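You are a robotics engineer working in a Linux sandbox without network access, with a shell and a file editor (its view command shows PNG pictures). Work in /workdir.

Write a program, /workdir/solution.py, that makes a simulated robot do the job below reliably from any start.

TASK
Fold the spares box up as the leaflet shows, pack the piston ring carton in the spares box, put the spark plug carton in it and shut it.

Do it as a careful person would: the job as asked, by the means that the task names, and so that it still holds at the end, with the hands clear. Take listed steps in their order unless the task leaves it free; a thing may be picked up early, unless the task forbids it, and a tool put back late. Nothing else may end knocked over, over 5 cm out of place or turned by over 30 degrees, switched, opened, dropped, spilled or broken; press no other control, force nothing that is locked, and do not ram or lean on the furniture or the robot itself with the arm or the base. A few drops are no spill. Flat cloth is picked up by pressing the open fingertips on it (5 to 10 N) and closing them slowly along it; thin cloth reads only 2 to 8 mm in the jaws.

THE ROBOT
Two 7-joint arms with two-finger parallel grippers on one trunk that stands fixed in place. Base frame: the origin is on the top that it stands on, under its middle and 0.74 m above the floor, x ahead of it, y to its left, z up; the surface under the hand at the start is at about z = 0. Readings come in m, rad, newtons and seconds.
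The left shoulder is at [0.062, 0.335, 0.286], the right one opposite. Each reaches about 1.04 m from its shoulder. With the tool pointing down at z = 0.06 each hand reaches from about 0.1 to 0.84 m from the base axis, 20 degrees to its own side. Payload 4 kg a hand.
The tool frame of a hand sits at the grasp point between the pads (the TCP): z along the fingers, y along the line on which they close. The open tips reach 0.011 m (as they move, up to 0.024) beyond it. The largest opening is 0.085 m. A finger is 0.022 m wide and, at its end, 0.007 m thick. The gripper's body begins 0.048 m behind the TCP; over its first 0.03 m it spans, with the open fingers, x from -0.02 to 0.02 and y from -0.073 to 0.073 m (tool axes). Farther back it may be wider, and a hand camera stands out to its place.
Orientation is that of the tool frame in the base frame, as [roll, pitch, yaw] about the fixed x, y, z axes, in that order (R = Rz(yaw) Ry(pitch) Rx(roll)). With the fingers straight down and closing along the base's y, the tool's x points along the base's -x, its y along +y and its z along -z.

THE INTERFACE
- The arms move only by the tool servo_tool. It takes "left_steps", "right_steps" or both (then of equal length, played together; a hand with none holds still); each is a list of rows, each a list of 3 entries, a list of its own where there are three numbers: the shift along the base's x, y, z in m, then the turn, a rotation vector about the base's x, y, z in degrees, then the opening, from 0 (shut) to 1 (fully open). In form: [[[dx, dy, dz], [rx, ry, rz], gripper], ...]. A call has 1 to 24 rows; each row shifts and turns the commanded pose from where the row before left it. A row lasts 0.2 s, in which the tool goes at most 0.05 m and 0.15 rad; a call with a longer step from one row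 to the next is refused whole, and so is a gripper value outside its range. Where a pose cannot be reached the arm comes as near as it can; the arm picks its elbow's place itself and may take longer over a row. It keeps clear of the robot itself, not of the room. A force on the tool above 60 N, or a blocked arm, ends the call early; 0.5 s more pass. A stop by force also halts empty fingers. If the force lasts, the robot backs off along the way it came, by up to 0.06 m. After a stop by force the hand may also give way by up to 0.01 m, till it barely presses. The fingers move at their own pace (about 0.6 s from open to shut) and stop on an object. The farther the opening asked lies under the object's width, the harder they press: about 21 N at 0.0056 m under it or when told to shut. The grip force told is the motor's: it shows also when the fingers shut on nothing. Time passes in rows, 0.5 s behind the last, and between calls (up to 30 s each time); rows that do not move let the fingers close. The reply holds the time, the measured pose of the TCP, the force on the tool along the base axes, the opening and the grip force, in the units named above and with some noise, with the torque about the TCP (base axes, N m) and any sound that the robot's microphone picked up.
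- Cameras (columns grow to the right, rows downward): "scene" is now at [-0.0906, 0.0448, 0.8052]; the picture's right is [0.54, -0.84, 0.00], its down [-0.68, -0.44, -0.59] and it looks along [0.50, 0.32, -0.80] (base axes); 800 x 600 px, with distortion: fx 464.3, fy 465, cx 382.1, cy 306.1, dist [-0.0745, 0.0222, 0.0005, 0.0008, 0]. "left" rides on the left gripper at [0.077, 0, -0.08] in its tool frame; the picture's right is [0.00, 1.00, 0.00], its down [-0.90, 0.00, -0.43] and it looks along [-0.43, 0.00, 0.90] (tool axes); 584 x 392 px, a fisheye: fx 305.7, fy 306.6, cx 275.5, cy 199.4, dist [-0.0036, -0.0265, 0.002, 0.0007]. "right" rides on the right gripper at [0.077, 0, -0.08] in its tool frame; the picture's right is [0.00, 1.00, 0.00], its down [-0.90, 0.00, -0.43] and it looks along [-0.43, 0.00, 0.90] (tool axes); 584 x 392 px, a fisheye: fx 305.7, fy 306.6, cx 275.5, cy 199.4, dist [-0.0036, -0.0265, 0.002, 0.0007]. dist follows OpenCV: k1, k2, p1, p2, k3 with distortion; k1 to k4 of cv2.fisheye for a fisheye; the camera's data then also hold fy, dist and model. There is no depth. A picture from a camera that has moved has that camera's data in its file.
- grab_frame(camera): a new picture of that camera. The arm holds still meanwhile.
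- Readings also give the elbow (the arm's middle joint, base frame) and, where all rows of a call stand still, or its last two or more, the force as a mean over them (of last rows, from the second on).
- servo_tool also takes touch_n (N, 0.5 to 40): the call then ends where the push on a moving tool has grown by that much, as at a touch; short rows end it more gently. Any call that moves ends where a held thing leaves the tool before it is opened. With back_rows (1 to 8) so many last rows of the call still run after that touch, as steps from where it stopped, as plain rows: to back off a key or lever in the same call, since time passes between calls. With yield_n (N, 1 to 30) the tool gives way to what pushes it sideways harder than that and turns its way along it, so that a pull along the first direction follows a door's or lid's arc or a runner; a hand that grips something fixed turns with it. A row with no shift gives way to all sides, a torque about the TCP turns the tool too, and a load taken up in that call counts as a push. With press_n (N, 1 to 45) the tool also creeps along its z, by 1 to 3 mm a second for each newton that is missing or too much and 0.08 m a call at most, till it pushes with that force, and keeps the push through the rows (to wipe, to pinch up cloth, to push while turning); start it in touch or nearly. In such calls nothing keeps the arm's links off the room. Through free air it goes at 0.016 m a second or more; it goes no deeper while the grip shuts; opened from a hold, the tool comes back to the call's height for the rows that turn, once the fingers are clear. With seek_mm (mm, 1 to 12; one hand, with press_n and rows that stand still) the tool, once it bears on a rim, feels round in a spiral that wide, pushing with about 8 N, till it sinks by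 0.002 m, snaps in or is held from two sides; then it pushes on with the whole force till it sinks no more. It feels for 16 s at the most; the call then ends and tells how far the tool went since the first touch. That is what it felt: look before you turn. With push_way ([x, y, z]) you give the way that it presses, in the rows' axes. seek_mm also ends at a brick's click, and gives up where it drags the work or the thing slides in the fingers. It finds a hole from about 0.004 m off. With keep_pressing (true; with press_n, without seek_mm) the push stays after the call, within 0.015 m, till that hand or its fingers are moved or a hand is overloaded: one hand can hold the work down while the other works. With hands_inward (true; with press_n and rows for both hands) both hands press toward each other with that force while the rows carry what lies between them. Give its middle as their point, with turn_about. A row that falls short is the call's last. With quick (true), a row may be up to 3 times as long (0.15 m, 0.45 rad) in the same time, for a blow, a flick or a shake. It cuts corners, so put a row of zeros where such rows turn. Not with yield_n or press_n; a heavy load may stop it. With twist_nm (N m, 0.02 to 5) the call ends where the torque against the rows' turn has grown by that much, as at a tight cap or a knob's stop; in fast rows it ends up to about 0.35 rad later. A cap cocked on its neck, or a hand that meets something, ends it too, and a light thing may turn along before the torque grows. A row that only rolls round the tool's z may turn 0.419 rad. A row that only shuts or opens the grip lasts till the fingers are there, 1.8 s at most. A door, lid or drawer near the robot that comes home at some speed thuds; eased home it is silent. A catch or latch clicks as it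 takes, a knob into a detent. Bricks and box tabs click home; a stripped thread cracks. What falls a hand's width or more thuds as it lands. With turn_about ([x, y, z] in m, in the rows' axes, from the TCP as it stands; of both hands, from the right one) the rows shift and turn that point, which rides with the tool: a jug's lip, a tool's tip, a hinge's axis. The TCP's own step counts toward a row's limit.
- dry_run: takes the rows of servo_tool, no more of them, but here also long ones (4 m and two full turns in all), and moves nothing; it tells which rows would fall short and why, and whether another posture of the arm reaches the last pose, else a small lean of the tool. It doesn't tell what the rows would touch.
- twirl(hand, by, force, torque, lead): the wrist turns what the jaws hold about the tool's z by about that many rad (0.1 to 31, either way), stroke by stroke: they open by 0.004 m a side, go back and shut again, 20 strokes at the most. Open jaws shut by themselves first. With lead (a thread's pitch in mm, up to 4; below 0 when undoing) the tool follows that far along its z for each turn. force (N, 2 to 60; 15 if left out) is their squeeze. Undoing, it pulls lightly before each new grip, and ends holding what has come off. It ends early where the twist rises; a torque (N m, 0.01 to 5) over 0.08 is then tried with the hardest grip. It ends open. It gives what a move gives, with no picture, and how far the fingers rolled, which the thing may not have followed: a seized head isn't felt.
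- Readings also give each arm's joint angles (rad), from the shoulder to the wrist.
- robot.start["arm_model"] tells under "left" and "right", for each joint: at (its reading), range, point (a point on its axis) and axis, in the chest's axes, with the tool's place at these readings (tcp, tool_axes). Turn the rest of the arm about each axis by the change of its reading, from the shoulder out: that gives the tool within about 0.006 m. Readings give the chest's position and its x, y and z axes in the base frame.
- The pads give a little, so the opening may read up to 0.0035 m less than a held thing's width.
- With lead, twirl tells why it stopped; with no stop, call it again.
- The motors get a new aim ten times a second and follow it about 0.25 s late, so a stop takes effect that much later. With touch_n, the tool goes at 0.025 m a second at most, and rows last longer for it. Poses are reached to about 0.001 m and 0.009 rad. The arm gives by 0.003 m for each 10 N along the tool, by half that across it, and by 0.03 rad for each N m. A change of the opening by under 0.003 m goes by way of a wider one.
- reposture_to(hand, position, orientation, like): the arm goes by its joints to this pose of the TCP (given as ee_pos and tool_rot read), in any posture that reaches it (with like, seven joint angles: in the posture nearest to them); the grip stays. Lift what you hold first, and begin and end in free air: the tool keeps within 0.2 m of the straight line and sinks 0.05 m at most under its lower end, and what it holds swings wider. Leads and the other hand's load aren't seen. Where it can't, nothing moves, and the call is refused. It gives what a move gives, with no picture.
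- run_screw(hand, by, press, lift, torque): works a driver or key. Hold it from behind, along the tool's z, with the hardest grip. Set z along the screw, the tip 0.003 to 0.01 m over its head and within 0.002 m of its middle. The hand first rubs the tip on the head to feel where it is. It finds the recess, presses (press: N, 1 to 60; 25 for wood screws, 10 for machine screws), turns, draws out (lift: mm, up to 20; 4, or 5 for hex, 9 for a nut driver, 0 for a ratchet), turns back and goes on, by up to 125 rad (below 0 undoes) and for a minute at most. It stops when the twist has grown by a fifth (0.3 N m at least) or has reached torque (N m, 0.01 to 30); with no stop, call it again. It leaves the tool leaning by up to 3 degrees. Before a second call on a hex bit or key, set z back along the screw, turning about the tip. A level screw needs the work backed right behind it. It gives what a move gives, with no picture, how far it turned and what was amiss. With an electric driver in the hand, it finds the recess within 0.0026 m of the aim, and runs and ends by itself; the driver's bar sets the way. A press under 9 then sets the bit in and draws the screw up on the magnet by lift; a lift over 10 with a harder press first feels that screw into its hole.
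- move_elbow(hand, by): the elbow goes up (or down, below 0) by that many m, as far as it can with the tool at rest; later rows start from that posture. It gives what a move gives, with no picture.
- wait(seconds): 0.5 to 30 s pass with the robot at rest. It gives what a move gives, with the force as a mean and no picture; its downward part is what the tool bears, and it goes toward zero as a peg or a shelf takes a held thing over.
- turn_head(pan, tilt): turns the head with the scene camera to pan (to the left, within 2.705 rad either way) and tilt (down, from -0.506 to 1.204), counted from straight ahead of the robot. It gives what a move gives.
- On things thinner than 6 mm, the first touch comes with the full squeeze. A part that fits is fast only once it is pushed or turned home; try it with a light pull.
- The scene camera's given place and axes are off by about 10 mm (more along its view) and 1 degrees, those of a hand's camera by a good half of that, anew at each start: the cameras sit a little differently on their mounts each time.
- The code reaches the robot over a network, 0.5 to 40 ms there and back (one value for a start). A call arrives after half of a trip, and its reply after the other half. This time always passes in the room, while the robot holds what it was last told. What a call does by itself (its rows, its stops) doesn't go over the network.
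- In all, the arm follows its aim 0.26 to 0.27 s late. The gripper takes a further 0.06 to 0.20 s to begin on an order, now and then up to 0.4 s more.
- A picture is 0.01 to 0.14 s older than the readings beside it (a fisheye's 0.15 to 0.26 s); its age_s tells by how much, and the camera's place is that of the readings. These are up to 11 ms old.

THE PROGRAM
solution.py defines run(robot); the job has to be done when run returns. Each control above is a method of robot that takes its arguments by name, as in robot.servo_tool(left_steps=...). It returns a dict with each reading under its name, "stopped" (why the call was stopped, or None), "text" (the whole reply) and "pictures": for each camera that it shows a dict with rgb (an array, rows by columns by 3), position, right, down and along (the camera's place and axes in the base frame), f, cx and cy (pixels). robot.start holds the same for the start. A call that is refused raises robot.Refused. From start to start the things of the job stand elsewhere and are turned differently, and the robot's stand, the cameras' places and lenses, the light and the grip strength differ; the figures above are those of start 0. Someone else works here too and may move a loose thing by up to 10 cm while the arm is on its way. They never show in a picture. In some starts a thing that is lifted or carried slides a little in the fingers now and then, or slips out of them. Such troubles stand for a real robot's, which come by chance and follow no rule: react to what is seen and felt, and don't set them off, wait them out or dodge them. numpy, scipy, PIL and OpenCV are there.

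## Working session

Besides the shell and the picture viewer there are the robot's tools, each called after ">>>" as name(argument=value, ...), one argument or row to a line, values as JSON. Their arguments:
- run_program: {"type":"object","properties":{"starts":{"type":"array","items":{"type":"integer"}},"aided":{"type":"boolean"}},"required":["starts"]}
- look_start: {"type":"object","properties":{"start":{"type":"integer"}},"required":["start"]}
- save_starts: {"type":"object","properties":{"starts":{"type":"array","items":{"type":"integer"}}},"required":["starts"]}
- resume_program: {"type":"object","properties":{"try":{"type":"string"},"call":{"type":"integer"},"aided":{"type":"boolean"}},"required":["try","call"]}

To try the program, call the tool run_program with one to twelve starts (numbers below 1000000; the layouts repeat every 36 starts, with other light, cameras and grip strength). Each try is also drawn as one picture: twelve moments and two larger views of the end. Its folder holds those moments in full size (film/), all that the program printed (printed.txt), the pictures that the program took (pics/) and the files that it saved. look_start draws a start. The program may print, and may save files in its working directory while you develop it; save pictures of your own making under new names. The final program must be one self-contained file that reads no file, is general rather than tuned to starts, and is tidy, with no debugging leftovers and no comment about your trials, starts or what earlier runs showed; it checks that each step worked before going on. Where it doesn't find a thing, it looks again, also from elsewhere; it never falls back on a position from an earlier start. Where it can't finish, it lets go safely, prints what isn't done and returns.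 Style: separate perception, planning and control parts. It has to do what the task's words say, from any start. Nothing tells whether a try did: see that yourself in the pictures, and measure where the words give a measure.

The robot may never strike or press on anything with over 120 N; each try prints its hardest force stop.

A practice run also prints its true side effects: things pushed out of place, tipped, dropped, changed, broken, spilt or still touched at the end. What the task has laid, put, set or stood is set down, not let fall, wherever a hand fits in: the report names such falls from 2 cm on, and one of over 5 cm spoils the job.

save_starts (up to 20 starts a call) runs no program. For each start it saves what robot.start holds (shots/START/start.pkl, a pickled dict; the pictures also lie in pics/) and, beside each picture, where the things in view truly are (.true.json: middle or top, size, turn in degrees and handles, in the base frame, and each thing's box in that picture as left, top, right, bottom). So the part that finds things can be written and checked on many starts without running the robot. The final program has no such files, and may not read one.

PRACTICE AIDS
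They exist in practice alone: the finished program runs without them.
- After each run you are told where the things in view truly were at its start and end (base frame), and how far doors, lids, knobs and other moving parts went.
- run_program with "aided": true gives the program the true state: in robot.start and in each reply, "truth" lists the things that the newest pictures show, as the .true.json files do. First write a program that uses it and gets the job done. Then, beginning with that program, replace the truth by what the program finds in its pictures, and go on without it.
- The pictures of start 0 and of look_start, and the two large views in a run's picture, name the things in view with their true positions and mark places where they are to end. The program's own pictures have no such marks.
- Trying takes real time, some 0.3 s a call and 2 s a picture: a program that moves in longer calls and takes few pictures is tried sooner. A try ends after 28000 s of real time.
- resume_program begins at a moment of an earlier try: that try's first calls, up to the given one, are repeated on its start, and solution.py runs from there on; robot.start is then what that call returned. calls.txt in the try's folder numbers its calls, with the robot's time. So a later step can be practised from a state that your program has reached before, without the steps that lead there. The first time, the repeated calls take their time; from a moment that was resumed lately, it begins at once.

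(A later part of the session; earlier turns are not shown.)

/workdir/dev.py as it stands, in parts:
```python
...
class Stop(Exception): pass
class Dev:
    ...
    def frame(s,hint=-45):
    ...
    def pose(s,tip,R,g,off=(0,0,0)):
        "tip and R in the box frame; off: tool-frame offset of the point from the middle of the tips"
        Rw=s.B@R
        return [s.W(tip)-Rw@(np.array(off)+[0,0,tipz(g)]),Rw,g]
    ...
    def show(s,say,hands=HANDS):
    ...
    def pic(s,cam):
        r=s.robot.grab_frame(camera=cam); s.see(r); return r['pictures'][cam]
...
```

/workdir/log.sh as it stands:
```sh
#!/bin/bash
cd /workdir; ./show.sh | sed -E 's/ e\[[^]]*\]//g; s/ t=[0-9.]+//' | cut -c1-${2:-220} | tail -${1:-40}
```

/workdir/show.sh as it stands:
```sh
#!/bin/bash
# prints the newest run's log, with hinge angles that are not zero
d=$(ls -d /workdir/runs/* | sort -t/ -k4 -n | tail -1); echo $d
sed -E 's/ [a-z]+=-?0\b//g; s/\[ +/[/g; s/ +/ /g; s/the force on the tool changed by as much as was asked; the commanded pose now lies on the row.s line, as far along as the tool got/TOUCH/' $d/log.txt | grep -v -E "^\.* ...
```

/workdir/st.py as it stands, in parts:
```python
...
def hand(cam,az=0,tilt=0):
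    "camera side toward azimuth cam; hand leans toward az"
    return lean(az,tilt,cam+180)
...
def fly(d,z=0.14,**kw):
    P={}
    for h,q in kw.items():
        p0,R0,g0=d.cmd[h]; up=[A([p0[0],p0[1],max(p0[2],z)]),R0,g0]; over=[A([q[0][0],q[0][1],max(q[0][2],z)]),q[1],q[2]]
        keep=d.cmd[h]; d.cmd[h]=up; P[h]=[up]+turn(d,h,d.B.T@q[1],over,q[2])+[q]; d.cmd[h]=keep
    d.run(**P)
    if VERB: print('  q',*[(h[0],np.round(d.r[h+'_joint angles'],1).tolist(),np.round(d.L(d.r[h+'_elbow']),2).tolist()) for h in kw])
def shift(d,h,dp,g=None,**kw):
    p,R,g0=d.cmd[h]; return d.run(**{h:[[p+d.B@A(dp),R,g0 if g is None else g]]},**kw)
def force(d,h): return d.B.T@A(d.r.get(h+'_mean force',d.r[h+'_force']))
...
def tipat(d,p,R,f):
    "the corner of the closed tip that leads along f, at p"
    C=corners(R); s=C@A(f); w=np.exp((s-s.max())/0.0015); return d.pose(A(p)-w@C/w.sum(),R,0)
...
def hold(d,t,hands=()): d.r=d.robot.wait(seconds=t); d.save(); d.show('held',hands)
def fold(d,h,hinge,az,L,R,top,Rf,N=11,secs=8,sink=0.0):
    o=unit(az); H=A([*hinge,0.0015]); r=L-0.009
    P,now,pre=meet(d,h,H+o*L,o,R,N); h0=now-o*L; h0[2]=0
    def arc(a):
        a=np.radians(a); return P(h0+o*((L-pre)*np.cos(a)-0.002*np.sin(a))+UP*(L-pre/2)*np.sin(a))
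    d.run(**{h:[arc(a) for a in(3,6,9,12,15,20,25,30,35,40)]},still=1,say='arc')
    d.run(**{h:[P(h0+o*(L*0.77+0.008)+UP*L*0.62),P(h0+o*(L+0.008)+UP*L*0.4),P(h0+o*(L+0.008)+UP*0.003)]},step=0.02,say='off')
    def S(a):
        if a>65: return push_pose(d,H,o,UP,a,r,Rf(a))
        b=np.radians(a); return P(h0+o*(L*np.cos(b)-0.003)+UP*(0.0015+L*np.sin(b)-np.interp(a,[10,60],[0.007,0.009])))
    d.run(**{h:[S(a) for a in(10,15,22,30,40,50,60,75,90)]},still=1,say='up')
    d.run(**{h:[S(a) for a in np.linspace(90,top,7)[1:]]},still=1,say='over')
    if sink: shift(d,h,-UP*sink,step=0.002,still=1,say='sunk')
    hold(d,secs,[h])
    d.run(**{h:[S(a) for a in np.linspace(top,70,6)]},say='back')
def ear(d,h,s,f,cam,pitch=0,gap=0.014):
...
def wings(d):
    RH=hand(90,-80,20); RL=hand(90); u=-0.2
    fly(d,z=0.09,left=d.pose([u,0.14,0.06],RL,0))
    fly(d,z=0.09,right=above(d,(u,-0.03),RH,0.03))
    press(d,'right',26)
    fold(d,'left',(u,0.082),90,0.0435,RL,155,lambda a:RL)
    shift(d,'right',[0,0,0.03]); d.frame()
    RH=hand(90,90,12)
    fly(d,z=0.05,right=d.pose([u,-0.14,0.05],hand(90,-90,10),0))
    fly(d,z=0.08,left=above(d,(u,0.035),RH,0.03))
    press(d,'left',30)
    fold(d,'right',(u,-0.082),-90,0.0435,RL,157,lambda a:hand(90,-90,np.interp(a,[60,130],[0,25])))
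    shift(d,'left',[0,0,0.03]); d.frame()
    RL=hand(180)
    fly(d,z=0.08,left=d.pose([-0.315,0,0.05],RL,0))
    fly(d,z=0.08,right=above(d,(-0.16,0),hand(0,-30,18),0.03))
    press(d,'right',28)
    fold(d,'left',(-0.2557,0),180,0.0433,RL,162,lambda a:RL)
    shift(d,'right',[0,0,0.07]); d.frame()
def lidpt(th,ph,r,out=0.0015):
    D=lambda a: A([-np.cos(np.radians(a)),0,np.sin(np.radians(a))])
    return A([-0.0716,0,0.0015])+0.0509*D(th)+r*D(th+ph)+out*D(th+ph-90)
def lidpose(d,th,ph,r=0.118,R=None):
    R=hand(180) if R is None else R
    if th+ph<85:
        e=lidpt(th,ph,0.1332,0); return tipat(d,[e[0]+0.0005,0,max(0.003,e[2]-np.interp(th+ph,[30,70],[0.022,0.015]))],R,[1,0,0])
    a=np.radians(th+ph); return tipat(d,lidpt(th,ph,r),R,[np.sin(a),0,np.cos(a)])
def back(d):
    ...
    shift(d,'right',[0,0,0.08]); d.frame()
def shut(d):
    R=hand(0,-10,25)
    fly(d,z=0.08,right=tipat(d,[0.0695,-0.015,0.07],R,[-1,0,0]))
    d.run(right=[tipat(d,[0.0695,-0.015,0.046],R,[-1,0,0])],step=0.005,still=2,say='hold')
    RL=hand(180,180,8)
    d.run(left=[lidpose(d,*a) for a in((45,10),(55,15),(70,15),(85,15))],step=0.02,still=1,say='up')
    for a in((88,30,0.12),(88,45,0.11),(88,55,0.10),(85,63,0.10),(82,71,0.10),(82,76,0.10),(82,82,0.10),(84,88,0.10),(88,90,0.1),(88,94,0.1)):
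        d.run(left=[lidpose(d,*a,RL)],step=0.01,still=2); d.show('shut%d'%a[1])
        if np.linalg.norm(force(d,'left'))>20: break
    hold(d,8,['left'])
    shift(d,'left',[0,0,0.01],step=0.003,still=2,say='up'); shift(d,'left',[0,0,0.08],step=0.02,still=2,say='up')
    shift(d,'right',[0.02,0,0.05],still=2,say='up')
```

```bash
cd /workdir; ./log.sh 24 350 | sed -E 's/ y0 t0//; s/ w0//g; s/ (lbe|rbe|lfe|rfe|ls|rs|fw|wt|iw)=(8|9)[0-9]//g' | grep -v -E "^(left|right|chest|head)"
```

```text
swing l:tip[-186. 82.5 47.1] F[2.3 -1.9 -2.7] w3 box[1. 0. 2.] | bw=13 ll=2 lf=96 rlw=90 
swing l:tip[-170.6 83.2 77.1] F[0.4 0.8 -3.9] w3 box[1. 1. 3.] y0 t1 | bw=26 ll=4 lf=96 rlw=90 
swing l:tip[-147.4 82.6 100.4] F[-1.1 0.7 -3.8] w3 box[1. 0. 2.] y0 t1 | bw=44 ll=1 lf=96 rlw=90 
swing l:tip[-129.2 83.2 111.5] F[0.3 0.1 -3.4] w3 box[1. 1. 2.] | bw=54 ll=1 lf=96 rlw=90 
open l:tip[-173.3 83. 71.4] F[-0.1 0.1 0. ] w26 box[1. 1. 2.] | bw=17 ll=-1 lf=96 rlw=90 
out l:tip[-167.4 83.3 120.5] F[-0.3 0.7 0.4] w26 box[1. 1. 2.] | bw=17 ll=-1 lf=96 rlw=90 
up l:tip[-83.2 1.1 170.4] F[-1.5 -0.2 0.7] box[1. 1. 2.] | bw=83 llw=91 ll=10 lf=96 rlw=90 
lid l:tip[-35.4 1.4 160.7] F[-1.5 0.5 0.1] box[1. 1. 2.] | bw=90 llw=91 ll=23 lf=96 rlw=90 
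held l:tip[-35.4 1.3 160.7] F[-0.8 0.2 0.6] box[1. 1. 2.] | bw=90 llw=91 ll=23 lf=96 rlw=90 
back l:tip[-217.7 0.9 105. ] F[-0.6 -0. -0.4] box[1. 1. 2.] | bw=45 llw=91 ll=10 lf=96 rlw=90 
hold r:tip[80.1 -13.7 49.5] F[0.7 -2.7 9.4] box[0. 0. 2.] | bw=45 llw=91 ll=10 lf=96 rlw=90 
up l:tip[-66.8 0.8 168.6] F[0.1 0.8 0.1] box[0. 0. 2.] y0 t1 | bw=85 llw=91 ll=15 lf=96 rlw=90 
shut30 l:tip[-28.3 1.4 157.9] F[-0.9 -0. 0.4] r:tip[81.5 -13.3 49.3] F[1.7 -2.6 9.6] box[0. 0. 3.] y0 t2 | bw=90 llw=91 ll=26 lf=96 rlw=90 
shut45 l:tip[-9.3 1.4 132. ] F[-0.2 -0.2 1.1] r:tip[80. -13.3 49.5] F[0.8 -2.3 9.7] box[0. 0. 2.] | bw=90 llw=91 ll=42 lf=96 rlw=90 
shut55 l:tip[-4.1 0.4 111.6] F[-0.3 -0.3 1.2] r:tip[80. -13.3 49.5] F[0.6 -2.3 9.7] box[0. 0. 2.] | bw=90 llw=91 ll=52 lf=96 rlw=90 
shut63 l:tip[-2.2 1.8 104.1] F[-0.1 0.4 1. ] r:tip[80.1 -13.3 49.5] F[0.5 -2. 10. ] box[0. 0. 2.] | bw=90 llw=91 ll=57 lf=96 rlw=90 
shut71 l:tip[0.1 1. 96.7] F[-0.5 0.2 0.8] r:tip[80.1 -13.3 49.4] F[0.8 -2. 9.5] box[0. 0. 2.] | bw=90 llw=91 ll=61 lf=96 rlw=90 
shut76 l:tip[3.6 1.1 88.5] F[-0.5 0.1 1.2] r:tip[80.1 -13.3 49.4] F[0.9 -1.7 9.8] box[0. 0. 2.] | bw=90 llw=91 ll=67 lf=96 rlw=90 
shut82 l:tip[8.1 0.7 83.7] F[-6.3 -2.9 9.8] r:tip[80.5 -13.2 49.4] F[0.9 -1.4 9.5] box[0. 0. 2.] | bw=90 llw=91 ll=70 lf=96 rlw=90 
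shut88 l:tip[16.2 2.2 84.8] F[-23.8 -7.9 39.7] r:tip[85.4 -12.6 48.8] F[5.3 0.7 8.7] box[2. 2. 5.] y-1 t3 | bw=91 lbe=113 llw=91 ll=70 lf=97 rbe=114 rlw=90 
held l:tip[15.4 3.6 82.5] F[-22.9 -5.4 35.2] box[6. 4. 2.] y-2 t0 | bw=91 lbe=114 llw=91 ll=70 lf=97 rlw=90 
up l:tip[17.8 3.7 83.8] F[-13.9 -1.4 17.1] box[7. 4. 3.] y-2 t2 | bw=91 lbe=114 llw=91 ll=70 lf=98 rbe=114 rlw=90 
up l:tip[23.2 1.1 156.8] F[0.2 -0.2 0.8] box[4. 4. 2.] y-2 t0 | llw=91 ll=38 lf=96 rlw=90 
up r:tip[100.9 -15.1 91.7] F[0.1 -0.2 0.6] box[4. 4. 2.] y-2 t0 | llw=91 ll=38 lf=96 rlw=90 
```

```bash
cd /workdir
grep -n "" runs/038_start14/calls.txt | sed -n '200,210p' | tr '\n' ';'; grep -E "^(back|hold|lid)" runs/038_start14/log.txt | cut -c1-40
python3 - <<'E'
s=open('st.py').read()
i=s.index("def shut(d):")
s=s[:i]+'''def shut(d):
    R=hand(0,-10,20)
    fly(d,z=0.08,right=tipat(d,[0.059,-0.012,0.07],R,[-1,0,0]))
    d.run(right=[tipat(d,[0.059,-0.012,0.052],R,[-1,0,0])],step=0.005,still=2,say='hold')
    RL=hand(180,180,8)
    d.run(left=[lidpose(d,*a) for a in((40,10),(55,15),(70,15),(85,15))],step=0.02,still=1,say='up')
    d.run(left=[lidpose(d,*a,RL) for a in((89,30,0.12),(90,45,0.11),(90,55,0.10))],step=0.01,still=2)
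    def go(*L):
        for a in L:
            d.run(left=[lidpose(d,*a,RL)],step=0.01,still=2); d.show('shut%d'%a[1])
            if np.linalg.norm(force(d,'left'))>20: raise Stop()
    go((90,63,0.10),(90,68,0.10),(90,73,0.10),(90,78,0.10))
    shift(d,'right',[0.012,0,-0.004],step=0.005,still=1,say='aside')
    go((90,84,0.10),(90,88,0.1),(90,90,0.1),(90,92,0.1))
    shift(d,'left',[0,0,0.01],step=0.003,still=2,say='up'); shift(d,'left',[0,0,0.04],step=0.02,still=2,say='up')
'''
open('st.py','w').write(s)
E
cat > solution.py <<'E'
import sys; sys.path.insert(0,'/workdir')
from st import *
def run(robot):
    d=Dev(robot); d.frame()
    shut(d); d.pic('left'); d.pic('right')
E
```

```text
200:200 399.3 s servo_tool;201:201 403.5 s servo_tool;202:202 405.3 s servo_tool;203:203 413.8 s wait;204:204 416.4 s servo_tool;205:205 417.3 s servo_tool;206:206 419.1 s servo_tool;207:207 421.1 s servo_tool;208:208 424.0 s servo_tool;209:209 425.8 s servo_tool;210:210 427.6 s servo_tool;back t=299.1 l:tip[-199.7  106.7   32.6]
back t=332.6 r:tip[-198.8 -108.2   33.2]
back t=372.4 l:tip[-277.9    1.1   33.9]
lid t=405.3 l:tip[-35.4   1.4 160.7] e[ 
back t=416.4 l:tip[-217.7    0.9  105. ]
hold t=421.1 r:tip[ 80.1 -13.7  49.5] e[
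```

>>> resume_program(
  try="038_start14",
  call=205,
  aided=true,
)

```text
start 14: the program ran to its end; ended at 441 s after 17 calls; force stops 0; side effects: spares box roll is still touched; spares box lid is still touched; picture: runs/039_start14/film.png
truly, at the start (base frame, m): spares box middle [0.421, 0.282, 0.002], turned 48.0 degrees; piston ring carton middle [0.58, 0.014, 0.009], turned 60.0 degrees; spares box inside top [0.42, 0.283, 0.003], turned 48.0 degrees; spark plug carton middle [0.673, 0.068, 0.011], turned 50.0 degrees; spares box right back ear middle [0.424, 0.43, 0.002], turned to 0.0 degrees (shut 90.0, open 0.0); spares box right side middle [0.496, 0.365, 0.002], turned to -0.0 degrees (shut 90.0, open 0.0); spares box back wall middle [0.349, 0.347, 0.002], turned to -0.0 degrees (shut 90.0, open 0.0); spares box right lid wing middle [0.346, 0.486, 0.002], turned to 0.0 degrees (shut 90.0, open 0.0); spares box right front ear middle [0.569, 0.3, 0.002], turned to -0.0 degrees (shut 90.0, open 0.0); bottle cap middle [0.587, -0.615, 0.194], turned 135.0 degrees; spares box lid middle [0.28, 0.408, 0.002], turned to 0.0 degrees (shut 90.0, open 0.0); spares box front wall middle [0.494, 0.217, 0.002], turned to -0.0 degrees (shut 90.0, open 0.0); spares box wall top middle [0.515, 0.197, 0.002], turned to -0.0 degrees (shut 90.0, open 0.0); spares box left back ear middle [0.274, 0.263, 0.002], turned to 0.0 degrees (shut 90.0, open 0.0); spares box left side middle [0.346, 0.198, 0.002], turned to -0.0 degrees (shut 90.0, open 0.0); spares box inner wall middle [0.536, 0.178, 0.002], turned to -0.0 degrees (shut 90.0, open 0.0)
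truly, at the end (base frame, m): spares box middle [0.522, 0.218, 0.002], turned 45.0 degrees; piston ring carton middle [0.58, 0.014, 0.009], turned 60.0 degrees; spark plug carton middle [0.673, 0.068, 0.011], turned 50.0 degrees; spares box wall top middle [0.57, 0.169, 0.053], turned to 80.9 degrees (shut 90.0, open 0.0); spares box lid flap middle [0.56, 0.18, 0.081], turned to 95.5 degrees (shut 90.0, open 0.0); spares box front wall middle [0.572, 0.167, 0.027], turned to 89.5 degrees (shut 90.0, open 0.0); spares box inner wall middle [0.567, 0.172, 0.028], turned to 98.2 degrees (shut 90.0, open 0.0); spares box lid middle [0.512, 0.227, 0.077], turned to 73.0 degrees (shut 90.0, open 0.0); spares box right lid wing middle [0.577, 0.278, 0.06], turned to 89.9 degrees (shut 90.0, open 0.0); spares box left lid wing middle [0.461, 0.163, 0.06], turned to 91.1 degrees (shut 90.0, open 0.0); spares box left side middle [0.46, 0.156, 0.027], turned to 89.5 degrees (shut 90.0, open 0.0); spares box right side middle [0.583, 0.279, 0.027], turned to 89.7 degrees (shut 90.0, open 0.0); spares box back wall middle [0.47, 0.27, 0.027], turned to 85.3 degrees (shut 90.0, open 0.0); pebble middle [0.52, -0.042, 0.002], turned -175.0 degrees; sweet wrapper middle [0.514, -0.065, 0.0], its own corners [[0.527, -0.048, 0.0], [0.492, -0.067, 0.0], [0.5, -0.082, 0.0], [0.535, -0.064, 0.0]], 100% lying open; fallen leaf middle [0.785, -0.036, 0.002], turned 18.0 degrees
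truly, parts that move: spares box right back ear turns from 90 (shut) to 0 (open) degrees: 0 at the start, 0 to 90 on the way, 89.3 at the end; spares box right side turns from 90 (shut) to 0 (open) degrees: -0 at the start, -0 to 89.8 on the way, 89.7 at the end; spares box back wall turns from 90 (shut) to 0 (open) degrees: -0 at the start, -0.1 to 90.5 on the way, 85.3 at the end; spares box right lid wing turns from 90 (shut) to 0 (open) degrees: 0 at the start, 0 to 151.7 on the way, 89.9 at the end; spares box right front ear turns from 90 (shut) to 0 (open) degrees: -0 at the start, -0 to 89.6 on the way, 89.6 at the end; spares box lid turns from 90 (shut) to 0 (open) degrees: 0 at the start, -0.8 to 92 on the way, 73 at the end; spares box front wall turns from 90 (shut) to 0 (open) degrees: -0 at the start, -0 to 89.5 on the way, 89.5 at the end; spares box wall top turns from 90 (shut) to 0 (open) degrees: -0 at the start, -0 to 80.9 on the way, 80.9 at the end
```

```bash
cd /workdir; ./log.sh 24 350 | sed -E 's/ y0 t0//; s/ w0//g; s/ (lbe|rbe|lfe|rfe|ls|rs|fw|wt|iw)=(8|9)[0-9]//g' | grep -v -E "^(left|right|chest|head)"
```

```text
/workdir/runs/039_start14
resumed from /workdir/runs/038_start14/state.pkl
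hold r:tip[69.7 -12. 54. ] F[0.4 -3. 7.7] box[0. 0. 2.] | bw=45 llw=91 ll=10 lf=96 rlw=90 
up l:tip[-67.1 1.1 169.4] F[-0.2 0.4 -1. ] box[0. 0. 3.] y0 t1 | bw=85 llw=91 ll=15 lf=96 rlw=90 
shut63 l:tip[7.3 0.8 97.1] F[-0.6 0.3 0.7] r:tip[70.5 -11.4 53.8] F[0.3 -1.9 7.8] box[0. 0. 2.] | bw=90 llw=91 ll=63 lf=96 rlw=90 
shut68 l:tip[11. 0.8 90. ] F[-1.2 -0.2 1.2] r:tip[70.6 -11.3 53.7] F[0.3 -1.9 7.6] box[0. 0. 2.] | bw=90 llw=91 ll=68 lf=102 rlw=90 
shut73 l:tip[15.5 1.1 81.6] F[-0.5 -0.2 0.5] r:tip[70.4 -11.3 53.8] F[0.4 -1.4 7.4] box[0. 0. 2.] | bw=90 llw=91 ll=73 lf=103 rlw=90 
shut78 l:tip[21.8 0.8 73.9] F[0.2 0.1 1. ] r:tip[70.5 -11.3 53.7] F[0.3 -0.9 7.8] box[0. 0. 2.] | bw=90 llw=91 ll=78 lf=103 rlw=90 
aside r:tip[79.9 -10.3 50.7] F[-0.8 0.1 8.3] box[0. 0. 2.] y0 t1 | bw=90 llw=91 ll=78 lf=98 rlw=90 
shut84 l:tip[30.9 0.5 64.8] F[-0.3 -0.4 0.8] r:tip[80.2 -10.3 50.7] F[-0.7 0.3 7.4] box[0. 0. 3.] y0 t1 | bw=90 llw=91 ll=84 lf=96 rlw=90 
shut88 l:tip[36. 1.2 60.2] F[-2.9 -0.4 4.2] r:tip[82.8 -10.6 50.4] F[2.3 0.8 6.8] box[1. 1. 6.] y0 t4 | bw=90 llw=91 ll=89 lf=96 rlw=90 
shut90 l:tip[37.8 1.4 58.2] F[-3.9 -0.3 6.2] r:tip[84.2 -10.5 50.5] F[3.8 1. 6.6] box[1. 1. 8.] y0 t5 | bw=90 llw=91 ll=90 lf=96 rlw=90 
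shut92 l:tip[38.4 2.2 55.8] F[-4.5 -0.7 7.7] r:tip[84.5 -10.6 50.4] F[4. 1.1 6.6] box[1. 1. 8.] y0 t5 | bw=90 llw=91 ll=92 lf=96 rlw=90 
up l:tip[36.8 1.1 60.9] F[-4.1 -0.1 -0. ] box[1. 1. 6.] y0 t4 | bw=89 llw=91 ll=90 lf=96 rlw=90 
up l:tip[38.2 1.3 101.4] F[-0.3 -0.2 1. ] box[1. 1. 2.] | bw=85 llw=91 ll=73 lf=96 rlw=90 
```

```bash
cd /workdir
grep -E "^(press|met)" runs/038_start14/log.txt | cut -c1-40;  grep -n "" runs/038_start14/calls.txt | sed -n '166,184p' | tr '\n' ';'
python3 - <<'E'
s=open('st.py').read()
s=s.replace("    RL=hand(180)\n    fly(d,z=0.08,left=d.pose([-0.315","def flap(d):\n    RL=hand(180)\n    fly(d,z=0.08,left=d.pose([-0.315")
s=s.replace("RL,162,lambda a:RL)","RL,108,lambda a:RL,secs=1)").replace("for a in np.linspace(top,70,6)]},say='back')","for a in np.linspace(top,70 if top>130 else 45,6)]},say='back')")
i=s.index("def shut(d):")
s=s[:i]+'''def shut(d):
    R=hand(0,-10,25)
    fly(d,z=0.08,right=tipat(d,[0.059,-0.012,0.07],R,[-1,0,0]))
    d.run(right=[tipat(d,[0.059,-0.012,0.0515],R,[-1,0,0])],step=0.005,still=2,say='hold')
    RL=hand(180,180,10)
    d.run(left=[lidpose(d,*a) for a in((40,10),(55,15),(70,15),(85,15))],step=0.02,still=1,say='up')
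    def T(ph,r):
        a=np.radians(ph); return tipat(d,lidpt(90,ph,r),RL,[1,0,0.3]) if ph<60 else tipat(d,lidpt(90,ph,r)+[0,0,np.interp(ph,[80,90],[0,0.0038])],RL,[1,0,0.3])
    d.run(left=[T(*a) for a in((20,0.118),(30,0.115),(40,0.11))],step=0.01,still=2)
    def go(*L):
        for a in L:
            d.run(left=[T(*a)],step=0.01,still=2); d.show('shut%d'%a[0])
            if np.linalg.norm(force(d,'left'))>20: raise Stop()
    go((48,0.105),(55,0.10),(60,0.10),(65,0.10),(70,0.10),(75,0.10),(80,0.10))
    shift(d,'right',[0.004,0,0.012],step=0.005,still=1,say='aside'); shift(d,'right',[0.04,0,0.02],still=1,say='aside')
    go((85,0.10),(88,0.1),(90,0.1),(92,0.1))
    hold(d,8,['left'])
    shift(d,'left',[0,0,0.01],step=0.003,still=2,say='up'); shift(d,'left',[0,0,0.08],step=0.02,still=2,say='up')
    hold(d,10); hold(d,30)
'''
open('st.py','w').write(s)
E
cat > solution.py <<'E'
import sys; sys.path.insert(0,'/workdir')
from st import *
def run(robot):
    d=Dev(robot); d.frame()
    flap(d); back(d); shut(d); d.pic('left'); d.pic('right')
E
```

```text
press t=274.7 r:tip[-199.1  -30.6    6.1
met t=280.3 l:tip[-199.2  136.6    1. ] 
press t=308.3 l:tip[-198.6   36.1    4.4
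met t=313.7 r:tip[-198.9 -136.     0.1] 
press t=349.3 r:tip[-160.    -1.1    5.3
met t=353.6 l:tip[-309.3    0.5    0.1] 
press t=383.8 r:tip[ 29.4 -15.    6.8] e
166:166 337.6 s servo_tool;167:167 341.9 s servo_tool;168:168 344.0 s servo_tool;169:169 345.6 s servo_tool;170:170 347.0 s servo_tool;171:171 348.1 s servo_tool;172:172 349.3 s servo_tool;173:173 350.4 s servo_tool;174:174 351.8 s servo_tool;175:175 353.6 s servo_tool;176:176 356.3 s servo_tool;177:177 357.6 s servo_tool;178:178 360.2 s servo_tool;179:179 362.1 s servo_tool;180:180 370.7 s wait;181:181 372.4 s servo_tool;182:182 373.6 s servo_tool;183:183 375.3 s servo_tool;184:184 377.9 s servo_tool;
```

```bash
cd /workdir; ls; cat solution.py
```

```text
__pycache__
cam.py
dev.py
exp_front.py
kin.py
lay.py
log.sh
mont.py
pics
runs
shots
show.sh
solution.py
st.py
start0
truth.py
v
import sys; sys.path.insert(0,'/workdir')
from st import *
def run(robot):
    d=Dev(robot); d.frame()
    flap(d); back(d); shut(d); d.pic('left'); d.pic('right')
```

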